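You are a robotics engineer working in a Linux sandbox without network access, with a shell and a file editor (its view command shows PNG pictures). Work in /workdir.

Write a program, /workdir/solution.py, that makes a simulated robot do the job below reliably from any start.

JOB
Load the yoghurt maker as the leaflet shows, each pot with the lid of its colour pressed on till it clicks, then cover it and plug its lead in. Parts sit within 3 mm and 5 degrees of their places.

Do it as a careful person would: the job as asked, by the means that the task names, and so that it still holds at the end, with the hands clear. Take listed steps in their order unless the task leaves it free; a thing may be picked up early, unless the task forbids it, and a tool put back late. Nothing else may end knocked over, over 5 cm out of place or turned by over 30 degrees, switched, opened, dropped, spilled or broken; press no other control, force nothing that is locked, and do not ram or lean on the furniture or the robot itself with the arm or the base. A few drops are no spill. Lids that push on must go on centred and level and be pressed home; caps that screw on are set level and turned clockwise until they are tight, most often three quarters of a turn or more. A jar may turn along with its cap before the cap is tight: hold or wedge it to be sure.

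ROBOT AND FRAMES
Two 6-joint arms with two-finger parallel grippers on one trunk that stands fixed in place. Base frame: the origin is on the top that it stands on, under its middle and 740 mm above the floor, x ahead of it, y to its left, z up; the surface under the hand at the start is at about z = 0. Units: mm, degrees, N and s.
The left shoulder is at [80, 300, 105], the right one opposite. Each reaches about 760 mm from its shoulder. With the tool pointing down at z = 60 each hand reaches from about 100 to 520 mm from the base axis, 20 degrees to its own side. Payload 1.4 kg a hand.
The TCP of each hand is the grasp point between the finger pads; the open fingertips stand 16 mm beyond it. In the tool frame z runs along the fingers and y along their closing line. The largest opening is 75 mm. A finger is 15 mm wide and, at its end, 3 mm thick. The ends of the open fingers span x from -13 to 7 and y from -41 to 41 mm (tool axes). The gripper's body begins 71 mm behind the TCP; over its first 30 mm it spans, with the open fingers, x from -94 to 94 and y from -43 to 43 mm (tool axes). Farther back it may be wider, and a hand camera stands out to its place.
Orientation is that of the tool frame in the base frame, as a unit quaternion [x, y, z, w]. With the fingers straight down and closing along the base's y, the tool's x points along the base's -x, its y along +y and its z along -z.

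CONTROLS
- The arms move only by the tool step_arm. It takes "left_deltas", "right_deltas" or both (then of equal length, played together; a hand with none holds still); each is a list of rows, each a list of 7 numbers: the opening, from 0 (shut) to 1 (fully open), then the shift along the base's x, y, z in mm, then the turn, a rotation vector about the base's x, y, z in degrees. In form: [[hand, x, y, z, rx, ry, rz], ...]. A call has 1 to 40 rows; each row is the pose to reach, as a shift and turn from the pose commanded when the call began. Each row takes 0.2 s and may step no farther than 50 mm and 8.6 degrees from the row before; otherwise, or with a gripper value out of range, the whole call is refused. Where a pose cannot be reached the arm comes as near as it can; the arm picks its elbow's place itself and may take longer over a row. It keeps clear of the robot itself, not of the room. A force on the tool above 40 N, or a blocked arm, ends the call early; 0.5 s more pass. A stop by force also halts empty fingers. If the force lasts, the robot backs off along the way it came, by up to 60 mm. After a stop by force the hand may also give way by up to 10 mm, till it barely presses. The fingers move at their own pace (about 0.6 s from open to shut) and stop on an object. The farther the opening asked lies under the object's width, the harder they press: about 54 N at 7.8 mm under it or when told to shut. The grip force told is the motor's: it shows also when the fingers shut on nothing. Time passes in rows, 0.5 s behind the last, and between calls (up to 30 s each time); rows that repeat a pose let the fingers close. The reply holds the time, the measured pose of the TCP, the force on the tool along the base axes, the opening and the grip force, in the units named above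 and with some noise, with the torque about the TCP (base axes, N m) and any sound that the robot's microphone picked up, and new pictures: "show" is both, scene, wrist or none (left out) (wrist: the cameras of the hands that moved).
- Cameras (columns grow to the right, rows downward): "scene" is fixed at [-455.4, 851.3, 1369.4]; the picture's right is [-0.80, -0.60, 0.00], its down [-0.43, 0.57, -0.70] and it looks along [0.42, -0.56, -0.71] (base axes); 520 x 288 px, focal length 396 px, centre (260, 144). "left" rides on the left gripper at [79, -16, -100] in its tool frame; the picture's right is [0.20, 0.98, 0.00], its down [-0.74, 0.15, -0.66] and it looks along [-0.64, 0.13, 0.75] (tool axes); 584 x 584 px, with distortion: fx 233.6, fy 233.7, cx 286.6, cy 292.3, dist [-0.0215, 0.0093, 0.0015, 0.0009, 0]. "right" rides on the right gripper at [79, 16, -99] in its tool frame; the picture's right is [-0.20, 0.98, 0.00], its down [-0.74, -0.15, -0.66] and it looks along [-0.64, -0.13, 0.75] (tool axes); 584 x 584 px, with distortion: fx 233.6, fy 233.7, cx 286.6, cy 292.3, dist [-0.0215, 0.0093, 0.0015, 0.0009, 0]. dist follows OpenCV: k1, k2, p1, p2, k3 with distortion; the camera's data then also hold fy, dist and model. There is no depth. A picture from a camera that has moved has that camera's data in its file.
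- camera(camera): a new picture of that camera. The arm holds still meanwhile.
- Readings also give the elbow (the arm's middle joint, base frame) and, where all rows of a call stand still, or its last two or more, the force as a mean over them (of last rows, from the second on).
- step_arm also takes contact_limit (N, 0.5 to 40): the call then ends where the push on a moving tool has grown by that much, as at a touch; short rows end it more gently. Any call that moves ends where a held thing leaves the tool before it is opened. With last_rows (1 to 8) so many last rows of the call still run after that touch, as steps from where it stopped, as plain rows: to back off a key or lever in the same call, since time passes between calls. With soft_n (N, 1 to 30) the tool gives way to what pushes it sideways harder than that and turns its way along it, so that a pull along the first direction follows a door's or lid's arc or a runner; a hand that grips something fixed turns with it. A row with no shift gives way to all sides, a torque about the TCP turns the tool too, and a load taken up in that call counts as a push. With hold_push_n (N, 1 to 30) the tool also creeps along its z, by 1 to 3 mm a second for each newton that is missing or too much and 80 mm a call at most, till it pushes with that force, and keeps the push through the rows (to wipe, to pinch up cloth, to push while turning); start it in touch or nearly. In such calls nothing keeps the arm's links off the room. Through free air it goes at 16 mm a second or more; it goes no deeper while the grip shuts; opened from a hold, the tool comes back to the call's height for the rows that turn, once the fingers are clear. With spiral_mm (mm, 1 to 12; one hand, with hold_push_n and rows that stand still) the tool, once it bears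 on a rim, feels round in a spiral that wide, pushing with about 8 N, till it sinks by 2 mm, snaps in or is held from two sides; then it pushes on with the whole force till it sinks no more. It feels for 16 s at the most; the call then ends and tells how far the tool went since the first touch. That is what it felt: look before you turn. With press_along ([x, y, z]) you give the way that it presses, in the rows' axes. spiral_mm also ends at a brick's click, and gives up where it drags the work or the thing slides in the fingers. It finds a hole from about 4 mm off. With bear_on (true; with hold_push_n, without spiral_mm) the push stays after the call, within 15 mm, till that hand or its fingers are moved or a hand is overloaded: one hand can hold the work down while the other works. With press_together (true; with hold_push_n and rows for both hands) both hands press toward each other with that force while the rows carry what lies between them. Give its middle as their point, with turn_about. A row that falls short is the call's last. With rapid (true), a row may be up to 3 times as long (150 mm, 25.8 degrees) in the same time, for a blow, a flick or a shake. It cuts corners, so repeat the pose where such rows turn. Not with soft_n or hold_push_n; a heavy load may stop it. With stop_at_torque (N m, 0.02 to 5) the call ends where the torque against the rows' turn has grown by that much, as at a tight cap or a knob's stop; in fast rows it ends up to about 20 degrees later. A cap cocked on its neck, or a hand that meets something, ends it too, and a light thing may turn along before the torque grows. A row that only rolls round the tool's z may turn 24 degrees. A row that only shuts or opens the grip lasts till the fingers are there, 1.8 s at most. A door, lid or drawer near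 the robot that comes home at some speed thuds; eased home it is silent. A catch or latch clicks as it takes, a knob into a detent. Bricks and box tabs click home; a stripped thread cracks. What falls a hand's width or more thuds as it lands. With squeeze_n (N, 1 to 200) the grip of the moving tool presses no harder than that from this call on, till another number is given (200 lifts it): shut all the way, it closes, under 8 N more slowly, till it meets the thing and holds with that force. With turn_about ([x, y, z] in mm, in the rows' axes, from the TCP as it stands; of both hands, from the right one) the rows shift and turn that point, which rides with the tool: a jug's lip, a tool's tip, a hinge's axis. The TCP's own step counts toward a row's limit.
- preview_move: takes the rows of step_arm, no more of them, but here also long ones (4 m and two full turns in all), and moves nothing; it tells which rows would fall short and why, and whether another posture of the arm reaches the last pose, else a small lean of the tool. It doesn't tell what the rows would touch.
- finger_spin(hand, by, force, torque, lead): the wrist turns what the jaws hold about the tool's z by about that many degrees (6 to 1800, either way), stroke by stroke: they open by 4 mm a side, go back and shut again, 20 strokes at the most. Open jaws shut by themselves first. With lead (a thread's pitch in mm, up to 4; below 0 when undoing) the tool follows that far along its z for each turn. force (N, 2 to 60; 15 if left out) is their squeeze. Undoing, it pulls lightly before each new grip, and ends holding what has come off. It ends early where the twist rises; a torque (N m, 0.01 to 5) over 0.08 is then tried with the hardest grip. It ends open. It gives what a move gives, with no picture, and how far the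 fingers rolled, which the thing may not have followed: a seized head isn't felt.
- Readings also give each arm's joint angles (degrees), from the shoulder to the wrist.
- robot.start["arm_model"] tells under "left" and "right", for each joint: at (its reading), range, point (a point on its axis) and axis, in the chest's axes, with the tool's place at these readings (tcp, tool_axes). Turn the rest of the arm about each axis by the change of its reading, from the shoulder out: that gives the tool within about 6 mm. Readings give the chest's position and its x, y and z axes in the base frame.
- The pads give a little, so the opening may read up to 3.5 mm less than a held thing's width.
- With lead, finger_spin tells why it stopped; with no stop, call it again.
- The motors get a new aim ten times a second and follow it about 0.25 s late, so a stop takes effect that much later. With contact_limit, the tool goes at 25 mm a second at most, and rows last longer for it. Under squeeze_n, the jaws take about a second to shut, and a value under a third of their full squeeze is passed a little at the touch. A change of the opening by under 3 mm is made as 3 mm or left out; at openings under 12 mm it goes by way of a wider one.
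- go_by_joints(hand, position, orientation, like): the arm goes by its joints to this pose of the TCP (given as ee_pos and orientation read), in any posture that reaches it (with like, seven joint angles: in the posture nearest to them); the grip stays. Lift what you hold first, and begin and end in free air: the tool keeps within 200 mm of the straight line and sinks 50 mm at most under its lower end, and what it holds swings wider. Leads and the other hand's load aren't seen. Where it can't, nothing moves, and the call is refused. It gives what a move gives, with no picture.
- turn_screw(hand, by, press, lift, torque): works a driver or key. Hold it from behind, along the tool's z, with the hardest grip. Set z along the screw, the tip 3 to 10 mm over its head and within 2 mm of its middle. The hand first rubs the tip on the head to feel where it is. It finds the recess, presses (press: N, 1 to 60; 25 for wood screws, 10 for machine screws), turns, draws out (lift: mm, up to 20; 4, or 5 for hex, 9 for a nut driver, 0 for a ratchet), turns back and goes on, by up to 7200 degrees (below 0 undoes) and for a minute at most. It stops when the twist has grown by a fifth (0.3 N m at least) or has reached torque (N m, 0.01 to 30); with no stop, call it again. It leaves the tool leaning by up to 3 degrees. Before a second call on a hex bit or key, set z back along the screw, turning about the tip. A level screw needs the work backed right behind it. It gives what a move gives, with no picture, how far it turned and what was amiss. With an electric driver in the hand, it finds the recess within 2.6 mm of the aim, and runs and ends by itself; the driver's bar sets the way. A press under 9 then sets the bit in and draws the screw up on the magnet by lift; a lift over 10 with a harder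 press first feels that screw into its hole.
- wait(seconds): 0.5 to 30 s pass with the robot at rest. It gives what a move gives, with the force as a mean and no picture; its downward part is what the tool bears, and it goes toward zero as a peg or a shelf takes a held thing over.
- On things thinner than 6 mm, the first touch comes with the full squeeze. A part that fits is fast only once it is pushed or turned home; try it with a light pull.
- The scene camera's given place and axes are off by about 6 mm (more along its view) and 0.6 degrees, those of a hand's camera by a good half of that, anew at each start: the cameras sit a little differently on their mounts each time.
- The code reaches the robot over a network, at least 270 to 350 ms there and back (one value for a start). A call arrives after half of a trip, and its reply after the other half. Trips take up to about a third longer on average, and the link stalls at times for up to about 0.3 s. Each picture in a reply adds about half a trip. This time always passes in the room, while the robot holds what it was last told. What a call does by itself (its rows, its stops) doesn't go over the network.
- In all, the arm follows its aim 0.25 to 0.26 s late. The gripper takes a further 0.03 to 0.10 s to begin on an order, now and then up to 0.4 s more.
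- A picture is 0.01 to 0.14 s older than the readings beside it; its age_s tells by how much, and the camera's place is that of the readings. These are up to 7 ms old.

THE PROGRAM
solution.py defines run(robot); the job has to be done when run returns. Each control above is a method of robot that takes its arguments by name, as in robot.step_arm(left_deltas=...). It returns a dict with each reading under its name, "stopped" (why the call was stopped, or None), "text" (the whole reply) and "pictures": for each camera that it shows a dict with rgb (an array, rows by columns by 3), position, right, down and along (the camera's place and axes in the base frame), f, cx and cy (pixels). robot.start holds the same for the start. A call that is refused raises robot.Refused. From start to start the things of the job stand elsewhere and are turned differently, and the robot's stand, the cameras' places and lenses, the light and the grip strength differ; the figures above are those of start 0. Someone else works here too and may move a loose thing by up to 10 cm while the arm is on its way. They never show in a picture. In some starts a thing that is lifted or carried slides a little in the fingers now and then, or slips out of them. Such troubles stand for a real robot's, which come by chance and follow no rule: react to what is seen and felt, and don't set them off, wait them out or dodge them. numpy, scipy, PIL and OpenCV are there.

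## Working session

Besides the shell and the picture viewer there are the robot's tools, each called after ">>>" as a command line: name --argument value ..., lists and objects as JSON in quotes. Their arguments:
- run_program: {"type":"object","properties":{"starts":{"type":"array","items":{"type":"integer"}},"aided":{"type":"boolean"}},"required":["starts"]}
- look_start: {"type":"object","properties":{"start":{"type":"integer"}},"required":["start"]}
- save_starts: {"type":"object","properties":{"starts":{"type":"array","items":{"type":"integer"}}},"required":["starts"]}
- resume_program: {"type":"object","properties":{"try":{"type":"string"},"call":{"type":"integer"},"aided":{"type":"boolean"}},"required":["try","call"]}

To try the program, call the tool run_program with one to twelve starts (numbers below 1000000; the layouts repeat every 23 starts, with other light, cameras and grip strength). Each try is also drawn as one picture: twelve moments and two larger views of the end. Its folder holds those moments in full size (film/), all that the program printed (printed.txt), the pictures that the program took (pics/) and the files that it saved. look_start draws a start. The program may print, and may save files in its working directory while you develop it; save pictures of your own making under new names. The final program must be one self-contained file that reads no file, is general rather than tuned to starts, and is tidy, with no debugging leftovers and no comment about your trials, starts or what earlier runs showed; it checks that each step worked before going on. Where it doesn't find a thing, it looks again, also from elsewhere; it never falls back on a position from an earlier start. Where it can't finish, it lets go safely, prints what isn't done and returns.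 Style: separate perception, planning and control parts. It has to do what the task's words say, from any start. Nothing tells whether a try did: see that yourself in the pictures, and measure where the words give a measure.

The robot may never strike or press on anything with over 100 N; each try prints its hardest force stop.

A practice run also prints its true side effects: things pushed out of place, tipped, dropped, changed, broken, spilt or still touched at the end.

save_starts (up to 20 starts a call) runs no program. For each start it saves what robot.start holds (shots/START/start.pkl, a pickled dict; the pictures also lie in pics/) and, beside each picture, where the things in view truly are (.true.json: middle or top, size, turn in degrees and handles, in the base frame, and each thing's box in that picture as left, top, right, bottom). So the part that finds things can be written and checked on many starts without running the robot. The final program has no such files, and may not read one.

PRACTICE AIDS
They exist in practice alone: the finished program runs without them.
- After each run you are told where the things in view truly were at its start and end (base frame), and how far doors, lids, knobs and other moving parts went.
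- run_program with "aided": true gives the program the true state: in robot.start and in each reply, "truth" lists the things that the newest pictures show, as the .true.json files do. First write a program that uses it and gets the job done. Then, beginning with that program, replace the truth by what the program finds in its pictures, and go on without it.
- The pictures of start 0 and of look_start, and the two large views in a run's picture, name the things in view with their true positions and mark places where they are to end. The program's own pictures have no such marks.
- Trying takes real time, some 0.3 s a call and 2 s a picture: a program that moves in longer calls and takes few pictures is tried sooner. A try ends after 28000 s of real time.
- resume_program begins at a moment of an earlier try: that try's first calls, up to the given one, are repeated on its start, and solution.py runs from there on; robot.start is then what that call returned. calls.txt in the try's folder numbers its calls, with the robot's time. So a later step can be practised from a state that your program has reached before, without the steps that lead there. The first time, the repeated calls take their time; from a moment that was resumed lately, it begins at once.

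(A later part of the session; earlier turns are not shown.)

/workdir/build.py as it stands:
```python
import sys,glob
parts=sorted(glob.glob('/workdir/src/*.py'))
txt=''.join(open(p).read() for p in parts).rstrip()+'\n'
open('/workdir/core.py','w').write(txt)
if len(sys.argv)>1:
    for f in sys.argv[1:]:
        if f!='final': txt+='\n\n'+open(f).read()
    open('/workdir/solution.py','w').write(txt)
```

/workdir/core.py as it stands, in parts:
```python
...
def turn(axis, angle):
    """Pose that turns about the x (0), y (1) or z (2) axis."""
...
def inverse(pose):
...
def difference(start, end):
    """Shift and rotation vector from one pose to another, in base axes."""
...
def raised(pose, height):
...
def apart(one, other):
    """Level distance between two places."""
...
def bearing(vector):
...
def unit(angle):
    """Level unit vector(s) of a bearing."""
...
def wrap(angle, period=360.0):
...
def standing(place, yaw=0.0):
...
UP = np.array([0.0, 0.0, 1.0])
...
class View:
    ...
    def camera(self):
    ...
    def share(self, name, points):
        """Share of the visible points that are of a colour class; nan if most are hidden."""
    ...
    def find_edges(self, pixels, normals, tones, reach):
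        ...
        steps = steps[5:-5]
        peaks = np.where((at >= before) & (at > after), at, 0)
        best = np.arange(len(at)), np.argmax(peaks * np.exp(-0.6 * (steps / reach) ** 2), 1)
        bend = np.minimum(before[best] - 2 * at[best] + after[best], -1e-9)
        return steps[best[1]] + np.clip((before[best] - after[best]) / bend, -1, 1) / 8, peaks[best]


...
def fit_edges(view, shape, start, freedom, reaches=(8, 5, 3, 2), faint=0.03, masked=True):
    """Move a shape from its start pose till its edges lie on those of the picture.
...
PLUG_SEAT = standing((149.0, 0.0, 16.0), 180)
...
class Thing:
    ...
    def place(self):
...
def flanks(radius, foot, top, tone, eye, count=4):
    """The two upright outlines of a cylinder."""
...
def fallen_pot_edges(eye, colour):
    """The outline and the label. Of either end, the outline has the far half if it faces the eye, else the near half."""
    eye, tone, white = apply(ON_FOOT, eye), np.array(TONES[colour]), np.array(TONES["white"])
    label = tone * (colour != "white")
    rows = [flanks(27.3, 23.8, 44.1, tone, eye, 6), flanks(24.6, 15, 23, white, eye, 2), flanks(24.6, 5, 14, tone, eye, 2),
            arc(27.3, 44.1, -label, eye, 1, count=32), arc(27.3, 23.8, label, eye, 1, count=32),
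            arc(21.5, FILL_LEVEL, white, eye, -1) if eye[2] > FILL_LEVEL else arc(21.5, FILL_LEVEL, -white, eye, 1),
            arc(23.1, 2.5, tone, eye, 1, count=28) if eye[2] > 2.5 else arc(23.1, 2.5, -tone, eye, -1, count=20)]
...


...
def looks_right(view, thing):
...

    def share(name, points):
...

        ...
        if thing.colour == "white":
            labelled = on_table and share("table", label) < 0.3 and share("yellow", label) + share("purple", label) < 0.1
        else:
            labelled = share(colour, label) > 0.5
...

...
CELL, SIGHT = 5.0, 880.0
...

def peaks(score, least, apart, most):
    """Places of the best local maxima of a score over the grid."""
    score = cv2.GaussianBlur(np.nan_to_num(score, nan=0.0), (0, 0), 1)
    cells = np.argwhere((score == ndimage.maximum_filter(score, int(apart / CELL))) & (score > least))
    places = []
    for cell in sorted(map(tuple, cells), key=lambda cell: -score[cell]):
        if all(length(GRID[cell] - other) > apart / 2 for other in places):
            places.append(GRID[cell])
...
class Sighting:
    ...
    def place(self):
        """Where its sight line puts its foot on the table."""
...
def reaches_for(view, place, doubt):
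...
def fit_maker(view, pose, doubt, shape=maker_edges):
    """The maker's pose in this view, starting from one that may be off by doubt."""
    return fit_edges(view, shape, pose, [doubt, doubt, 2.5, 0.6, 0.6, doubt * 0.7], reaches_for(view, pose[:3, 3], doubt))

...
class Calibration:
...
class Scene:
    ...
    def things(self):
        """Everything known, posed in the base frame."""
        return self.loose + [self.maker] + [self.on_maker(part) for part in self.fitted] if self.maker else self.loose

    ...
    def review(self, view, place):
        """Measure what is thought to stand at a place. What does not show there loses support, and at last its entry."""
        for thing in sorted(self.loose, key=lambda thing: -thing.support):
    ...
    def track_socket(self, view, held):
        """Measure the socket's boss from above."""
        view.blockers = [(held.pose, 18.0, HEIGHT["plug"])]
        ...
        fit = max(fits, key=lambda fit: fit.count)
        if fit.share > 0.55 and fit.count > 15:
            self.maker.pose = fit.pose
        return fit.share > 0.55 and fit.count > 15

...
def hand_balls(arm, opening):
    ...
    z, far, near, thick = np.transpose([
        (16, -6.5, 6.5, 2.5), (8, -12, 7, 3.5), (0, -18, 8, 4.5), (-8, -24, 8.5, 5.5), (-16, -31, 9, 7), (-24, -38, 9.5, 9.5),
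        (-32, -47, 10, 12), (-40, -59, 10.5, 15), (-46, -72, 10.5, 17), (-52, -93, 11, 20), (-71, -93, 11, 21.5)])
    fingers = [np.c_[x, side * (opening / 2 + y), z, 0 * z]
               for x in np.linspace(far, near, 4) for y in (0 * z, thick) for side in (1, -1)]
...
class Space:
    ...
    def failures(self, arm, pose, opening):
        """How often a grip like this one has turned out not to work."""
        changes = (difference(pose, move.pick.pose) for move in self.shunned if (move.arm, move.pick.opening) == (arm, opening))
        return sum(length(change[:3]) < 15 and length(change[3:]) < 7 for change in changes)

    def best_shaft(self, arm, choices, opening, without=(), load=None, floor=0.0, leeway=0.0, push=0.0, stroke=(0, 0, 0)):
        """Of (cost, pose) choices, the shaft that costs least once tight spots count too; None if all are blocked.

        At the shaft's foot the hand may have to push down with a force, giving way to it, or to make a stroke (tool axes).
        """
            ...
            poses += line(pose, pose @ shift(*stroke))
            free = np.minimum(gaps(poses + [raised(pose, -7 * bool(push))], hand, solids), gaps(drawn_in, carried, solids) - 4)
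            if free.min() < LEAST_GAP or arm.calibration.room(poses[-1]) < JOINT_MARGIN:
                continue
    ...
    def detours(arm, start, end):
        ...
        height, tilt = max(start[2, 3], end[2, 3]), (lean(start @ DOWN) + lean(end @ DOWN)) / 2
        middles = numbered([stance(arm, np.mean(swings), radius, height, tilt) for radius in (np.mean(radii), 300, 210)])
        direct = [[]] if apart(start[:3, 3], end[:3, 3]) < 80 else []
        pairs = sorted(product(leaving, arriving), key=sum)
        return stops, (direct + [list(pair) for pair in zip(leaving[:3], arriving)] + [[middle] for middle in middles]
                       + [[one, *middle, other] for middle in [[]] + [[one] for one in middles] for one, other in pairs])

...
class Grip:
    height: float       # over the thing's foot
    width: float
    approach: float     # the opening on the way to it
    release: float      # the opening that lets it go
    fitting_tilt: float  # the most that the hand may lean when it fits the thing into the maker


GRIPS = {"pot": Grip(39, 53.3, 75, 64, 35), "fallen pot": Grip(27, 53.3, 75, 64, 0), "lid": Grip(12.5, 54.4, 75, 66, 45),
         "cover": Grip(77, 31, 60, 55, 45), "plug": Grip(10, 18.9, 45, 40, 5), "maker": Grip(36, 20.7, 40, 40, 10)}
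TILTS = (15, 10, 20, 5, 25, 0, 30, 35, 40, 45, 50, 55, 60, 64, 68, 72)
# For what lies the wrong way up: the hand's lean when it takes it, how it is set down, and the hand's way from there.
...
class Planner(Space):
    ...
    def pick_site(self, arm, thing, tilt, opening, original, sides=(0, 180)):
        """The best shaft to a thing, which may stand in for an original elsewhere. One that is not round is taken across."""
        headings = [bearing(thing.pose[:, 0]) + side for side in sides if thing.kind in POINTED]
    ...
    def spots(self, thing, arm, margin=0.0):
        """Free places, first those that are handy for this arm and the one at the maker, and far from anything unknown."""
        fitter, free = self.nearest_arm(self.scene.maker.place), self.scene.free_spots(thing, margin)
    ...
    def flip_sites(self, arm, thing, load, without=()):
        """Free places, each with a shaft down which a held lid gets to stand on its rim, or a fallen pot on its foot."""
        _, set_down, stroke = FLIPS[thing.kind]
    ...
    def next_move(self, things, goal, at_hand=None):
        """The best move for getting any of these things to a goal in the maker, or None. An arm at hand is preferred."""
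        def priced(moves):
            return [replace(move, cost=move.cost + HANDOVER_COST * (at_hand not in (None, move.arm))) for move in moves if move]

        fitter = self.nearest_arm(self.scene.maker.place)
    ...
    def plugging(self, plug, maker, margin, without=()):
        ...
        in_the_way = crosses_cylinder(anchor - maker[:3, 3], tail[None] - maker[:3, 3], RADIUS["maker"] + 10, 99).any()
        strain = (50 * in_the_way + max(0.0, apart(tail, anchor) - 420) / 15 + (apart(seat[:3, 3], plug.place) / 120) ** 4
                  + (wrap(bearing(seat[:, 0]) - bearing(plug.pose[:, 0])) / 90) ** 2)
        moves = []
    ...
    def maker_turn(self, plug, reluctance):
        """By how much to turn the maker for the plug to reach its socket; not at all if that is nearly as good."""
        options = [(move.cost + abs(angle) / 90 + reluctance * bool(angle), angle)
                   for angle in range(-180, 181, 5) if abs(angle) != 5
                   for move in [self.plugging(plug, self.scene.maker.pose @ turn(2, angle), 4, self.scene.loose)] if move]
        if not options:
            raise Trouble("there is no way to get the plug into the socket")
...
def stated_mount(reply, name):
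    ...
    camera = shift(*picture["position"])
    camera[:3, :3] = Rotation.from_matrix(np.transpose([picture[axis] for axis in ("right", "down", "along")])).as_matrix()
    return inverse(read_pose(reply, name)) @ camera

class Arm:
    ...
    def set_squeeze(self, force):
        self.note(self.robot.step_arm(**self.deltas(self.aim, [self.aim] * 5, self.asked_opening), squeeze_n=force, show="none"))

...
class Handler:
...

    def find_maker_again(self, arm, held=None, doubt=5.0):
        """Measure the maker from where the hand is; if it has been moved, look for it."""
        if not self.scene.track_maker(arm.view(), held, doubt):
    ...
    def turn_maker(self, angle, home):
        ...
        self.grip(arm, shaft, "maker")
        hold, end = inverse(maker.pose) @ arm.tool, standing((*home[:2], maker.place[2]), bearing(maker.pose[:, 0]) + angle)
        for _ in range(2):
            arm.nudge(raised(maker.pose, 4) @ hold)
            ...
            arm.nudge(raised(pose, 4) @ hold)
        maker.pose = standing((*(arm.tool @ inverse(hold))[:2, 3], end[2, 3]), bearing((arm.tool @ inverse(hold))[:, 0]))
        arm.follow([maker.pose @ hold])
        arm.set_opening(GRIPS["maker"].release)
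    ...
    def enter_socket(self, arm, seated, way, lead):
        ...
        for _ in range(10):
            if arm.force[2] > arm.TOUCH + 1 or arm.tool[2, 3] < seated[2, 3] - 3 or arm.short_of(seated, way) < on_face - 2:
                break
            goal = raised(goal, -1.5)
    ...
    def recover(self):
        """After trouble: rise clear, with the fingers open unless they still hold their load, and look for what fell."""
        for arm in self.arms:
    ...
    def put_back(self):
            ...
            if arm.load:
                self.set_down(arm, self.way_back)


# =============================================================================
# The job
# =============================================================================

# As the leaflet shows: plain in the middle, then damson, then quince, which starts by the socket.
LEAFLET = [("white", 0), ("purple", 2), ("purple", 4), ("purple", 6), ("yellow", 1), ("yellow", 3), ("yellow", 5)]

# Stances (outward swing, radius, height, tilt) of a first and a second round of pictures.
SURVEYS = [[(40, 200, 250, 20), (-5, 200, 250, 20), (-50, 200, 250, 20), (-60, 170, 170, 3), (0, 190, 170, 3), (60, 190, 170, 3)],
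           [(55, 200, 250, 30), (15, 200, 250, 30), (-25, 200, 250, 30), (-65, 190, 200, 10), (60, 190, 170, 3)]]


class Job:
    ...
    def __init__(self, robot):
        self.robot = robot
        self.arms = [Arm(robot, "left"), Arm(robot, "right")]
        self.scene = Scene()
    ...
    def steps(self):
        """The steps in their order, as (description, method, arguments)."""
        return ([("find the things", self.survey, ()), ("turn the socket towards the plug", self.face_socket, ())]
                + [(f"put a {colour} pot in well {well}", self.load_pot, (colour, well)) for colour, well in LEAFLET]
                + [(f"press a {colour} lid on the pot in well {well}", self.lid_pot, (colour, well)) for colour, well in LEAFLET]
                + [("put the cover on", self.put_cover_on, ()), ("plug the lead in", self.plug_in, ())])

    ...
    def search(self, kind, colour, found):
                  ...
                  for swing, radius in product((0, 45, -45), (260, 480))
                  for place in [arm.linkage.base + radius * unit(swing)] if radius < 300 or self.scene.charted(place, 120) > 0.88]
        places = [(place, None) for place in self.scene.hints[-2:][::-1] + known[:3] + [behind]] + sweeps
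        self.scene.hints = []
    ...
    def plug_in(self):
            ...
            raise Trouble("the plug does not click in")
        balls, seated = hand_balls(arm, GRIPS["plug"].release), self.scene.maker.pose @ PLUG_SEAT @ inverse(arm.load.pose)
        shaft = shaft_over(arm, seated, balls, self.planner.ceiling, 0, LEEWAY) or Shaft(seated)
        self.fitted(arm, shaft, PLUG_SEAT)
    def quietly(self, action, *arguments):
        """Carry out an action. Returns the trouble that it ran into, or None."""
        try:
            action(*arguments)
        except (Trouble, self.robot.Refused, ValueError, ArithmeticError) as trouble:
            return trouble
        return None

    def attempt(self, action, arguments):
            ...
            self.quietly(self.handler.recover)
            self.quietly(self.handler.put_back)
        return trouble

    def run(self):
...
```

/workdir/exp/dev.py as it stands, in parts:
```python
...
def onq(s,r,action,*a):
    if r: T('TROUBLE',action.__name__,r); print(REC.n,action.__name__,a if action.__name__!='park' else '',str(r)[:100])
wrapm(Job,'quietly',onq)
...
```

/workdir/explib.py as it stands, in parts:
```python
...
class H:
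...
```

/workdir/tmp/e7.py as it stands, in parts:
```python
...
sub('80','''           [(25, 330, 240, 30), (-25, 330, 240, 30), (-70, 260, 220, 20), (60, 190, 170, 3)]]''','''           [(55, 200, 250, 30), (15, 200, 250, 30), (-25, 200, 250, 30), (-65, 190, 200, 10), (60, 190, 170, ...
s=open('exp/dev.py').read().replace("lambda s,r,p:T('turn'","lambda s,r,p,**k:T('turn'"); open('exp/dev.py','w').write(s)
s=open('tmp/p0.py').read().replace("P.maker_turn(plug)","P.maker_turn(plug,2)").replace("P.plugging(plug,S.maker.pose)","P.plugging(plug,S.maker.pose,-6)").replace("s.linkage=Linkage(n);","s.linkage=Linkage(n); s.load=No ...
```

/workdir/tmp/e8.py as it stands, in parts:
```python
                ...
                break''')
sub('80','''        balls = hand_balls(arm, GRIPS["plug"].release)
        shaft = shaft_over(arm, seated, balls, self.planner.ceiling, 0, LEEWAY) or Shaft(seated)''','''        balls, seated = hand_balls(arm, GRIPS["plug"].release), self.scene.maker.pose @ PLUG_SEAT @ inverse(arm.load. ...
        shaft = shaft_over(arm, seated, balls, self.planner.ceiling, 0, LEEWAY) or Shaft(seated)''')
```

```bash
cd /workdir && cp -r src tmp/src_072 && cat tmp/p0a.txt && cat tmp/ed.py && PYTHONPATH=tmp python3 - <<'E'
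from ed import sub
sub('45','''def peaks(score, least, apart, most):''','''def peaks(score, least, spacing, most):''')
sub('45','int(apart / CELL)','int(spacing / CELL)')
sub('45','> apart / 2 for','> spacing / 2 for')
sub('30','''        peaks = np.where((at >= before) & (at > after), at, 0)
        best = np.arange(len(at)), np.argmax(peaks * np''','''        crests = np.where((at >= before) & (at > after), at, 0)
        best = np.arange(len(at)), np.argmax(crests * np''')
sub('30','/ 8, peaks[best]','/ 8, crests[best]')
sub('40','''"""The outline and the label. Of either end, the outline has the far half if it faces the eye, else the near half."""''',
 '''"""The label and the outline, which has the far half of an end that faces the eye, else the near half."""''')
sub('40','''    rows = [flanks(27.3, 23.8, 44.1, tone, eye, 6), flanks(24.6, 15, 23, white, eye, 2), flanks(24.6, 5, 14, tone, eye, 2),
''','''    rows = [flanks(27.3, 23.8, 44.1, tone, eye, 6),
            flanks(24.6, 15, 23, white, eye, 2), flanks(24.6, 5, 14, tone, eye, 2),
''')
sub('40','''            labelled = on_table and share("table", label) < 0.3 and share("yellow", label) + share("purple", label) < 0.1
''','''            coloured = share("yellow", label) + share("purple", label)
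            labelled = on_table and share("table", label) < 0.3 and coloured < 0.1
''')
sub('45','''    return fit_edges(view, shape, pose, [doubt, doubt, 2.5, 0.6, 0.6, doubt * 0.7], reaches_for(view, pose[:3, 3], doubt))''',
'''    freedom = [doubt, doubt, 2.5, 0.6, 0.6, doubt * 0.7]
    return fit_edges(view, shape, pose, freedom, reaches_for(view, pose[:3, 3], doubt))''')
sub('55','''What does not show there loses support, and at last its entry."""''','''What does not show loses support, and at last its entry."""''')
sub('55','''        return self.loose + [self.maker] + [self.on_maker(part) for part in self.fitted] if self.maker else self.loose''',
'''        return self.loose + ([self.maker, *map(self.on_maker, self.fitted)] if self.maker else [])''')
sub('55','''        if fit.share > 0.55 and fit.count > 15:
            self.maker.pose = fit.pose
        return fit.share > 0.55 and fit.count > 15''','''        shows = fit.share > 0.55 and fit.count > 15
        if shows:
            self.maker.pose = fit.pose
        return shows''')
sub('55','''"""Measure the socket's boss from above."""''','''"""Measure the socket's boss from above. False if it does not show."""''')
sub('60','''        (16, -6.5, 6.5, 2.5), (8, -12, 7, 3.5), (0, -18, 8, 4.5), (-8, -24, 8.5, 5.5), (-16, -31, 9, 7), (-24, -38, 9.5, 9.5),
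        (-32, -47, 10, 12), (-40, -59, 10.5, 15), (-46, -72, 10.5, 17), (-52, -93, 11, 20), (-71, -93, 11, 21.5)])''',
'''        (16, -6.5, 6.5, 2.5), (8, -12, 7, 3.5), (0, -18, 8, 4.5), (-8, -24, 8.5, 5.5), (-16, -31, 9, 7),
        (-24, -38, 9.5, 9.5), (-32, -47, 10, 12), (-40, -59, 10.5, 15), (-46, -72, 10.5, 17), (-52, -93, 11, 20),
        (-71, -93, 11, 21.5)])''')
sub('60','''        changes = (difference(pose, move.pick.pose) for move in self.shunned if (move.arm, move.pick.opening) == (arm, opening))
''','''        changes = (difference(pose, move.pick.pose) for move in self.shunned
                   if (move.arm, move.pick.opening) == (arm, opening))
''')
sub('60','''    def best_shaft(self, arm, choices, opening, without=(), load=None, floor=0.0, leeway=0.0, push=0.0, stroke=(0, 0, 0)):''',
'''    def best_shaft(self, arm, choices, opening, without=(), load=None, floor=0.0, leeway=0.0, push=0.0,
                   stroke=(0, 0, 0)):''')
sub('60','''At the shaft's foot the hand may have to push down with a force, giving way to it, or to make a stroke (tool axes).''',
'''At the shaft's foot the hand may have to push down with a force, or to make a stroke, given in tool axes.''')
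sub('60','''            free = np.minimum(gaps(poses + [raised(pose, -7 * bool(push))], hand, solids), gaps(drawn_in, carried, solids) - 4)
''','''            pressed = raised(pose, -7 if push else 0)
            free = np.minimum(gaps(poses + [pressed], hand, solids), gaps(drawn_in, carried, solids) - 4)
''')
sub('60','''        middles = numbered([stance(arm, np.mean(swings), radius, height, tilt) for radius in (np.mean(radii), 300, 210)])
        direct = [[]] if apart(start[:3, 3], end[:3, 3]) < 80 else []
        pairs = sorted(product(leaving, arriving), key=sum)
        return stops, (direct + [list(pair) for pair in zip(leaving[:3], arriving)] + [[middle] for middle in middles]
                       + [[one, *middle, other] for middle in [[]] + [[one] for one in middles] for one, other in pairs])''',
'''        halfway = [stance(arm, np.mean(swings), radius, height, tilt) for radius in (np.mean(radii), 300, 210)]
        middles = [[number] for number in numbered(halfway)]
        direct = [[]] if apart(start[:3, 3], end[:3, 3]) < 80 else []
        pairs = sorted(product(leaving, arriving), key=sum)
        return stops, (direct + [list(pair) for pair in zip(leaving[:3], arriving)] + middles
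                       + [[one, *middle, other] for middle in [[]] + middles for one, other in pairs])''')
sub('65','''GRIPS = {"pot": Grip(39, 53.3, 75, 64, 35), "fallen pot": Grip(27, 53.3, 75, 64, 0), "lid": Grip(12.5, 54.4, 75, 66, 45),
         "cover": Grip(77, 31, 60, 55, 45), "plug": Grip(10, 18.9, 45, 40, 5), "maker": Grip(36, 20.7, 40, 40, 10)}''',
'''GRIPS = {"pot": Grip(39, 53.3, 75, 64, 35), "fallen pot": Grip(27, 53.3, 75, 64, 0),
         "lid": Grip(12.5, 54.4, 75, 66, 45), "cover": Grip(77, 31, 60, 55, 45),
         "plug": Grip(10, 18.9, 45, 40, 5), "maker": Grip(36, 20.7, 40, 40, 10)}''')
sub('65','''    height: float       # over the thing's foot
    width: float
    approach: float     # the opening on the way to it
    release: float      # the opening that lets it go
    fitting_tilt: float  # the most that the hand may lean when it fits the thing into the maker''',
'''    """How the fingers take one kind of thing."""
    height: float           # over the thing's foot
    width: float
    approach: float         # the opening on the way to it
    release: float          # the opening that lets it go
    fitting_tilt: float     # the most that the hand may lean when it fits the thing into the maker''')
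sub('65','''"""The best shaft to a thing, which may stand in for an original elsewhere. One that is not round is taken across."""''',
'''"""The best shaft to a thing, which may stand in for an original elsewhere. A long thing is taken across."""''')
sub('65','''"""Free places, first those that are handy for this arm and the one at the maker, and far from anything unknown."""''',
'''"""Free places, first those that are handy for this arm and the one at the maker, and far from the unknown."""''')
sub('65','''"""Free places, each with a shaft down which a held lid gets to stand on its rim, or a fallen pot on its foot."""''',
'''"""Free places, each with a shaft down which a held lid gets onto its rim, or a fallen pot onto its foot."""''')
sub('65','''"""The best move for getting any of these things to a goal in the maker, or None. An arm at hand is preferred."""''',
'''"""The best move to get any of these things to a goal in the maker, or None. An arm at hand is preferred."""''')
sub('65','''            return [replace(move, cost=move.cost + HANDOVER_COST * (at_hand not in (None, move.arm))) for move in moves if move]''',
'''            return [replace(move, cost=move.cost + HANDOVER_COST * (at_hand not in (None, move.arm)))
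                    for move in moves if move]''')
sub('65','''        strain = (50 * in_the_way + max(0.0, apart(tail, anchor) - 420) / 15 + (apart(seat[:3, 3], plug.place) / 120) ** 4
                  + (wrap(bearing(seat[:, 0]) - bearing(plug.pose[:, 0])) / 90) ** 2)''',
'''        carried, swung = apart(seat[:3, 3], plug.place), wrap(bearing(seat[:, 0]) - bearing(plug.pose[:, 0]))
        strain = 50 * in_the_way + max(0.0, apart(tail, anchor) - 420) / 15 + (carried / 120) ** 4 + (swung / 90) ** 2''')
sub('65','''        options = [(move.cost + abs(angle) / 90 + reluctance * bool(angle), angle)
                   for angle in range(-180, 181, 5) if abs(angle) != 5
                   for move in [self.plugging(plug, self.scene.maker.pose @ turn(2, angle), 4, self.scene.loose)] if move]
''','''        moves = {angle: self.plugging(plug, self.scene.maker.pose @ turn(2, angle), 4, self.scene.loose)
                 for angle in range(-180, 181, 5) if abs(angle) != 5}
        options = [(move.cost + abs(angle) / 90 + reluctance * bool(angle), angle)
                   for angle, move in moves.items() if move]
''')
sub('70','''    camera[:3, :3] = Rotation.from_matrix(np.transpose([picture[axis] for axis in ("right", "down", "along")])).as_matrix()
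''','''    axes = np.transpose([picture["right"], picture["down"], picture["along"]])
    camera[:3, :3] = Rotation.from_matrix(axes).as_matrix()
''')
sub('70','''        self.note(self.robot.step_arm(**self.deltas(self.aim, [self.aim] * 5, self.asked_opening), squeeze_n=force, show="none"))''',
'''        rows = self.deltas(self.aim, [self.aim] * 5, self.asked_opening)
        self.note(self.robot.step_arm(**rows, squeeze_n=force, show="none"))''')
sub('75','''        hold, end = inverse(maker.pose) @ arm.tool, standing((*home[:2], maker.place[2]), bearing(maker.pose[:, 0]) + angle)
''','''        hold = inverse(maker.pose) @ arm.tool
        end = standing((*home[:2], maker.place[2]), bearing(maker.pose[:, 0]) + angle)
''')
sub('75','''        maker.pose = standing((*(arm.tool @ inverse(hold))[:2, 3], end[2, 3]), bearing((arm.tool @ inverse(hold))[:, 0]))
''','''        reached = arm.tool @ inverse(hold)
        maker.pose = standing((*reached[:2, 3], end[2, 3]), bearing(reached[:, 0]))
''')
sub('75','''            if arm.force[2] > arm.TOUCH + 1 or arm.tool[2, 3] < seated[2, 3] - 3 or arm.short_of(seated, way) < on_face - 2:
''','''            entered = arm.short_of(seated, way) < on_face - 2
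            if entered or arm.force[2] > arm.TOUCH + 1 or arm.short_of(seated, UP) > 3:
''')
sub('75','''"""After trouble: rise clear, with the fingers open unless they still hold their load, and look for what fell."""''',
'''"""After trouble: rise clear, with the fingers open unless they hold their load, and look for what fell."""''')
sub('75','''    def find_maker_again(self, arm, held=None, doubt=5.0):
        """Measure the maker from where the hand is; if it has been moved, look for it."""''','''    def find_maker_again(self, arm, held=None, doubt=5.0):
        """Measure the maker from where the hand is, wherever near its last place it now stands."""''')
sub('75','''                self.set_down(arm, self.way_back)
''','''                self.set_down(arm, self.way_back)

    def put_aside(self):
        """Stand whatever is still held at a free place."""
        for arm in self.arms:
            if arm.load:
                spots = self.planner.spots(replace(arm.load, pose=arm.tool @ arm.load.pose), arm)
                shafts = (self.planner.drop_site("stage", arm, arm.load, spot) for spot in spots)
                self.set_down(arm, next(filter(None, shafts), self.way_back))
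''')
sub('80','''SURVEYS = [[(40, 200, 250, 20), (-5, 200, 250, 20), (-50, 200, 250, 20), (-60, 170, 170, 3), (0, 190, 170, 3), (60, 190, 170, 3)],
           [(55, 200, 250, 30), (15, 200, 250, 30), (-25, 200, 250, 30), (-65, 190, 200, 10), (60, 190, 170, 3)]]''',
'''SURVEYS = [[(40, 200, 250, 20), (-5, 200, 250, 20), (-50, 200, 250, 20),
            (-60, 170, 170, 3), (0, 190, 170, 3), (60, 190, 170, 3)],
           [(55, 200, 250, 30), (15, 200, 250, 30), (-25, 200, 250, 30), (-65, 190, 200, 10), (60, 190, 170, 3)]]''')
sub('80','''        return ([("find the things", self.survey, ()), ("turn the socket towards the plug", self.face_socket, ())]
                + [(f"put a {colour} pot in well {well}", self.load_pot, (colour, well)) for colour, well in LEAFLET]
                + [(f"press a {colour} lid on the pot in well {well}", self.lid_pot, (colour, well)) for colour, well in LEAFLET]
                + [("put the cover on", self.put_cover_on, ()), ("plug the lead in", self.plug_in, ())])''',
'''        return [("find the things", self.survey, ()),
                ("turn the socket towards the plug", self.face_socket, ()),
                *(("put a {} pot in well {}".format(*pot), self.load_pot, pot) for pot in LEAFLET),
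                *(("press a {} lid on the pot in well {}".format(*pot), self.lid_pot, pot) for pot in LEAFLET),
                ("put the cover on", self.put_cover_on, ()),
                ("plug the lead in", self.plug_in, ())]''')
sub('80','''                  for place in [arm.linkage.base + radius * unit(swing)] if radius < 300 or self.scene.charted(place, 120) > 0.88]''',
'''                  for place in [arm.linkage.base + radius * unit(swing)]
                  if radius < 300 or self.scene.charted(place, 120) > 0.88]''')
sub('80','''        balls, seated = hand_balls(arm, GRIPS["plug"].release), self.scene.maker.pose @ PLUG_SEAT @ inverse(arm.load.pose)
''','''        balls = hand_balls(arm, GRIPS["plug"].release)
        seated = self.scene.maker.pose @ PLUG_SEAT @ inverse(arm.load.pose)
''')
E
python3 build.py; python3 tmp/lint.py
```

```text
def sub(f,a,b,n=1):
    import glob
    f=glob.glob(f'/workdir/src/{f}*')[0]
    s=open(f).read(); assert s.count(a)>=1,(f,a); open(f,'w').write(s.replace(a,b) if n==0 else s.replace(a,b,n))
unused def put_aside
```

```bash
cd /workdir && cat py; PYTHONPATH=tmp python3 - <<'E'
from ed import sub
sub('80','''        """Carry out an action. Returns the trouble that it ran into, or None."""
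        try:
            action(*arguments)
        except (Trouble, self.robot.Refused, ValueError, ArithmeticError) as trouble:
            return trouble
        return None
''','''        """Carry out an action. Returns whatever trouble it ran into, or None, so that the job can end in order."""
        try:
            action(*arguments)
        except Exception as trouble:
            return trouble
        return None
''')
sub('80','''            self.quietly(self.handler.put_back)
        return trouble
''','''            if self.quietly(self.handler.put_back):
                self.quietly(self.handler.recover)
        return trouble
''')
sub('80','''                self.quietly(self.handler.put_back)
                break''','''                self.quietly(self.handler.put_aside)
                break''')
sub('80','''        self.robot = robot
''','')
import glob,re
for f in sorted(glob.glob('src/*.py')):
    s=open(f).read().strip('\n')+'\n'
    open(f,'w').write(s)
s=open('build.py').read().replace("txt=''.join(open(p).read() for p in parts)","txt='\\n\\n'.join(open(p).read() for p in parts)")
open('build.py','w').write(s)
E
python3 build.py; python3 tmp/lint.py; grep -n -B3 -A4 '^# ====.*' core.py | head -40; grep -n "def quietly" -A8 core.py; ps aux | grep p0 | head; cat tmp/p0a.txt
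```

```text
#!/bin/bash
rm -f /workdir/tmp/a.png
OMP_NUM_THREADS=1 OPENBLAS_NUM_THREADS=1 PYTHONPATH=/workdir:$PYTHONPATH exec python3 "$@"
21-    """A step did not work out as it should."""
22-
23-
24:# =============================================================================
25-# Geometry: poses and the arms' kinematics
26:# =============================================================================
27-
28-def turn(axis, angle):
29-    """Pose that turns about the x (0), y (1) or z (2) axis."""
30-    c, s = math.cos(math.radians(angle)), math.sin(math.radians(angle))
--
192-        return np.degrees(levers @ force / self.STIFFNESS)
193-
194-
195:# =============================================================================
196-# Perception: pictures and edge fitting
197:# =============================================================================
198-
199-# An edge's tone is the mix of R, G and B that drops from its inside to its outside.
200-ANY, LIGHT, DARK = (0, 0, 0), (0.33, 0.33, 0.33), (-0.33, -0.33, -0.33)
201-TONES = {"yellow": (0.7, 0.1, -0.8), "purple": (0.6, -1.0, 0.4), "white": (0.8, 0, 0), "green": (-0.3, 0.9, -1.0)}
--
417-    return twist(np.median(errors, 0)) @ views[0].mount
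418-
419-
420:# =============================================================================
421-# Perception: the shapes of the things
422:# =============================================================================
423-
424-# A thing's frame lies on the table under its middle.
425-# The maker's x points to its socket, the plug's to its nose, a fallen pot's to its foot.
426-RADIUS = {"pot": 27.3, "fallen pot": 38.0, "lid": 28.0, "maker": 115.0, "cover": 107.0, "plug": 24.0}
--
658-    return share("dark", rings((3, 6), 16, 8)) > 0.8 and share("table", beside) > 0.45
659-
660-
661:# =============================================================================
662-# Perception: finding things in pictures
663:# =============================================================================
664-
2364:    def quietly(self, action, *arguments):
2365-        """Carry out an action. Returns whatever trouble it ran into, or None, so that the job can end in order."""
2366-        try:
2367-            action(*arguments)
2368-        except Exception as trouble:
2369-            return trouble
2370-        return None
2371-
2372-    def attempt(self, action, arguments):
agent    23865  0.0  0.0   4320  2636 ?        S    06:06   0:00 grep p0
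0 turn-100 s0.0 s0.0 s0.0 15 15 15 20 15 15 20 | 10 15 10 l0>15 15 10 35 | 35 | plug r t0/-40 c2.6 83s
```

```bash
cd /workdir && python3 - <<'E'
s=open('exp/dev.py').read()
s=s.replace("""print(REC.n,action.__name__,a if action.__name__!='park' else '',str(r)[:100])""","""print(REC.n,action.__name__,a if action.__name__!='park' else '',str(r)[:100] if isinstance(r,Trouble) else ''.join(traceback.format_exception(r))[-700:])""")
open('exp/dev.py','w').write(s)
E
cat > tmp/pr.py <<'E'
import sys; sys.path.insert(0,'tmp')
import cProfile,pstats,p0
cProfile.run('p0.sim(1)','tmp/prof')
pstats.Stats('tmp/prof').sort_stats('cumtime').print_stats(22)
E
./py tmp/pr.py | cut -c1-150; cat tmp/p0a.txt
```

```text
1 turn0 15 15 15 20 15 15 20 | 15 15 15 20 15 25 5 | 35 | plug r t0/-40 c3.2 102s
Tue Dec 29 06:08:43 2026    tmp/prof

         52344412 function calls (52342713 primitive calls) in 101.970 seconds

   Ordered by: cumulative time
   List reduced from 349 to 22 due to restriction <22>

   ncalls  tottime  percall  cumtime  percall filename:lineno(function)
        1    0.000    0.000  101.987  101.987 {built-in method builtins.exec}
        1    0.000    0.000  101.987  101.987 <string>:1(<module>)
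        1    0.002    0.002  101.987  101.987 /workdir/tmp/p0.py:24(sim)
      719    0.535    0.001  100.160    0.139 /workdir/core.py:1325(best_shaft)
      612    0.038    0.000   98.930    0.162 /workdir/core.py:1472(site)
       15    0.000    0.000   97.840    6.523 /workdir/core.py:1585(next_move)
       15    0.000    0.000   97.839    6.523 /workdir/core.py:1587(priced)
       42    0.000    0.000   97.838    2.329 /workdir/core.py:1593(<genexpr>)
       27    0.000    0.000   97.838    3.624 /workdir/core.py:1535(main_moves)
       27    0.008    0.000   97.837    3.624 /workdir/core.py:1490(carry)
      344    0.008    0.000   73.062    0.212 /workdir/core.py:1479(pick_site)
     7916    1.811    0.000   41.578    0.005 /workdir/core.py:1297(body_gap)
     7951    1.565    0.000   33.339    0.004 /workdir/core.py:1252(shaft_over)
      268    0.004    0.000   25.916    0.097 /workdir/core.py:1485(drop_site)
   304722    6.389    0.000   19.378    0.000 /workdir/core.py:1221(rod_gap)
    53161   14.462    0.000   18.603    0.000 /workdir/core.py:1201(gaps)
   228950    1.124    0.000   15.650    0.000 /workdir/core.py:900(joints)
   236866    6.321    0.000   15.024    0.000 /workdir/core.py:167(joints)
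   108448    3.197    0.000   11.113    0.000 /workdir/core.py:155(frames)
   161064    1.599    0.000   10.714    0.000 /workdir/core.py:67(moved)
   112584    0.327    0.000    9.875    0.000 /workdir/core.py:904(room)


0 turn-100 s0.0 s0.0 s0.0 15 15 15 20 15 15 20 | 10 15 10 l0>15 15 10 35 | 35 | plug r t0/-40 c2.6 83s
1 turn0 15 15 15 20 15 15 20 | 15 15 15 20 15 25 5 | 35 | plug r t0/-40 c3.2 70s
2 turn0 15 15 10 15 15 15 15 | 15 15 15 15 35 45(7) 25(7) | 40 | plug r t0/-40 c3.2 47s
```

```bash
cd /workdir && pkill -f tmp/p0.py; EXTRA="exp/fl.py" ./mk 056_start56 9 11
```

```text
308 577s STEP 9 lid_pot ('white', 0) cpu90
```

>>> resume_program --try "056_start56" --call 308 --aided true

```text
start 56: the program ran to its end; ended at 1098 s after 243 calls; force stops 0; side effects: none; picture: runs/073_start56/film.png
truly, at the start (base frame, mm): yoghurt maker middle [352.0, -292.0, 26.0], turned -90.0 degrees; plain yoghurt pot middle [152.0, -487.0, 32.0], turned 11.0 degrees; damson yoghurt pot middle [169.0, -310.0, 32.0], turned 91.0 degrees; quince yoghurt pot middle [407.0, -480.0, 32.0], turned 51.0 degrees; damson yoghurt pot middle [491.0, -627.0, 32.0], turned 115.0 degrees; quince yoghurt pot middle [74.0, -573.0, 32.0], turned -100.0 degrees; damson yoghurt pot middle [538.0, -536.0, 32.0], turned -105.0 degrees; quince yoghurt pot middle [548.0, -245.0, 32.0], turned 21.0 degrees; clear cover middle [521.0, 30.0, 42.0], turned -94.0 degrees; white pot lid middle [331.0, 276.0, 8.0], turned -127.0 degrees; purple pot lid middle [73.0, 136.0, 8.0], turned -176.0 degrees; yellow pot lid middle [252.0, -51.0, 8.0], turned -83.0 degrees; purple pot lid middle [115.0, -45.0, 8.0], turned -66.0 degrees; yellow pot lid middle [267.0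, -700.0, 8.0], turned -163.0 degrees; purple pot lid middle [138.0, -158.0, 8.0], turned 68.0 degrees; yellow pot lid middle [345.0, 91.0, 8.0], turned -96.0 degrees
truly, at the end (base frame, mm): yoghurt maker middle [353.0, -292.0, 26.0], turned -90.0 degrees; plain yoghurt pot middle [354.0, -300.0, 56.0], turned 72.0 degrees; damson yoghurt pot middle [416.0, -264.0, 56.0], turned 126.0 degrees; quince yoghurt pot middle [292.0, -336.0, 56.0], turned 86.0 degrees; damson yoghurt pot middle [354.0, -372.0, 56.0], turned 153.0 degrees; quince yoghurt pot middle [354.0, -229.0, 56.0], turned -15.0 degrees; damson yoghurt pot middle [292.0, -264.0, 56.0], turned -71.0 degrees; quince yoghurt pot middle [417.0, -335.0, 56.0], turned 9.0 degrees; clear cover middle [521.0, 30.0, 42.0], turned -94.0 degrees; white pot lid middle [354.0, -300.0, 84.0], turned 104.0 degrees; purple pot lid middle [73.0, 136.0, 8.0], turned -176.0 degrees; yellow pot lid middle [252.0, -51.0, 8.0], turned -83.0 degrees; purple pot lid middle [292.0, -264.0, 84.0], turned -133.0 degrees; yellow pot lid middle [267.0, -700.0, 8.0], turned -163.0 degrees; purple pot lid middle [182.0, -542.0, 8.0], turned 38.0 degrees; yellow pot lid middle [345.0, 91.0, 8.0], turned -96.0 degrees
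326 lid_pot ('white', 0) the left arm was stopped
453 lid_pot ('purple', 2) there is no room to set the purple lid right
The maker is loaded, covered and plugged in.
calls 551 time 1098.1 cpu 56
```

```bash
cd /workdir && W=170 ./trc 073 308 552 | grep -E "plan|hollow|TROUBLE|admit|NOT|!|confirm" | head -70
```

```text
308 0s plan 1 flip left white lid [340.4 277.2   0. ] t45/0 [340.4 277.2   0. ] 2.16
311 591s  hollow False
311 591s  confirm white lid True [343.9 278.6  -0.2] 1.00/46 ([331., 276.,   0.]), 0)
311 591s plan 1 flip left white lid [343.9 278.6  -0.2] t45/0 [343.9 278.6  -0.2] 2.11
313 596s  hollow False
313 596s  confirm white lid True [343.4 278.3   1. ] 1.00/46 ([331., 276.,   0.]), 0)
326 616s ! heard: thud | stopped in row 7 (left hand): the held thing left the tool; the commanded pose is now the measured one
326 616s TROUBLE lid_pot the left arm was stopped
330 625s plan 1 fit right white lid [366.2 281.9   0. ] t45/0 [ 368.7 -296.9   76.8] 7.78
334 643s  hollow False
334 643s  confirm white lid True [365.8 285.6   7.3] 0.98/46 ([357., 280.,   0.]), 0)
334 643s plan 1 stage left white lid [365.8 285.6   7.3] t15/0 [195.   0.   0.] 8.86
334 643s plan 1 stage left white lid [365.8 285.6   7.3] t15/0 [195.   0.   0.] 4.86
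338 671s  hollow False
338 671s  confirm white lid True [367.9 282.1  -0.6] 1.00/46 ([357., 280.,   0.]), 0)
338 671s plan 1 stage left white lid [367.9 282.1  -0.6] t15/0 [195.   0.   0.] 4.86
341 682s  hollow False
341 682s  confirm white lid True [368.5 283.   -0.2] 1.00/47 ([357., 280.,   0.]), 0)
364 720s plan 1 fit right white lid [194.7  -0.1   0. ] t15/0 [ 368.7 -296.9   76.8] 3.11
367 738s  hollow False
367 738s  confirm white lid True [194.1   3.3   0.9] 0.98/45 ([183.,   0.,   0.]), 0)
367 738s plan 1 fit right white lid [194.1   3.3   0.9] t15/0 [ 368.7 -296.9   76.8] 3.11
370 745s  hollow False
370 745s  confirm white lid True [194.3   3.7   1.4] 1.00/47 ([183.,   0.,   0.]), 0)
398 788s ! heard: snap
403 795s  admit True 0.96/44 [-0.3 -1.   0.1] ([ 354., -300.,   76.]), 0)
403 795s plan 3 flip left purple lid [ 150.3 -156.9    0. ] t45/-30 [ 150.3 -156.9    0. ] 2.5
406 812s  hollow False
406 812s  confirm purple lid True [ 148.9 -160.6    3.9] 1.00/46 ([ 138., -158.,    0.]), 0)
406 812s plan 1 flip left purple lid [ 148.9 -160.6    3.9] t45/-30 [ 148.9 -160.6    3.9] 2.5
408 817s  hollow False
408 817s  confirm purple lid True [ 148.5 -160.     5.3] 0.87/40 ([ 138., -158.,    0.]), 0)
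436 872s  hollow True
436 872s  confirm purple lid True [268.2 177.1  -0.9] 1.00/46 ([257., 175.,   0.]), 180)
436 872s plan 1 flip right purple lid [268.2 177.1  -0.9] t45/0 [268.2 177.1  -0.9] 1.83
440 891s  hollow True
440 891s  confirm purple lid True [266.6 181.2   6.1] 1.00/48 ([257., 175.,   0.]), 180)
440 891s plan 1 flip right purple lid [266.6 181.2   6.1] t45/0 [266.6 181.2   6.1] 1.83
443 896s  hollow True
443 896s  confirm purple lid True [264.6 182.1   5.9] 1.00/48 ([257., 175.,   0.]), 180)
453 910s TROUBLE lid_pot there is no room to set the purple lid right
470 936s plan 3 flip right purple lid [263.3 180.4   0. ] t45/-15 [263.3 180.4   0. ] 2.17
472 944s  hollow True
472 944s  confirm purple lid True [266.2 186.9   6.4] 1.00/47 ([258., 180.,   0.]), 180)
472 944s plan 1 flip right purple lid [266.2 186.9   6.4] t45/-15 [266.2 186.9   6.4] 2.17
475 949s  hollow True
475 949s  confirm purple lid True [268.  186.2   6.5] 0.98/47 ([258., 180.,   0.]), 180)
514 1025s plan 3 fit right purple lid [125.5 -41.9   0. ] t15/0 [ 305.4 -262.7   76.2] 3.01
516 1039s  hollow False
516 1039s  confirm purple lid True [126.9 -40.8  -1.4] 0.96/44 ([115., -45.,   0.]), 0)
516 1039s plan 1 fit right purple lid [126.9 -40.8  -1.4] t15/0 [ 305.4 -262.7   76.2] 3.01
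519 1046s  hollow False
519 1046s  confirm purple lid True [126.8 -41.    0.1] 1.00/47 ([115., -45.,   0.]), 0)
545 1086s ! heard: snap
550 1093s  admit True 0.98/45 [-0.1 -1.1 -1. ] ([ 292., -264.,   76.]), 0)
```

```bash
cd /workdir && ./mk && cp -r src tmp/src_074
```

```text
(no output)
```

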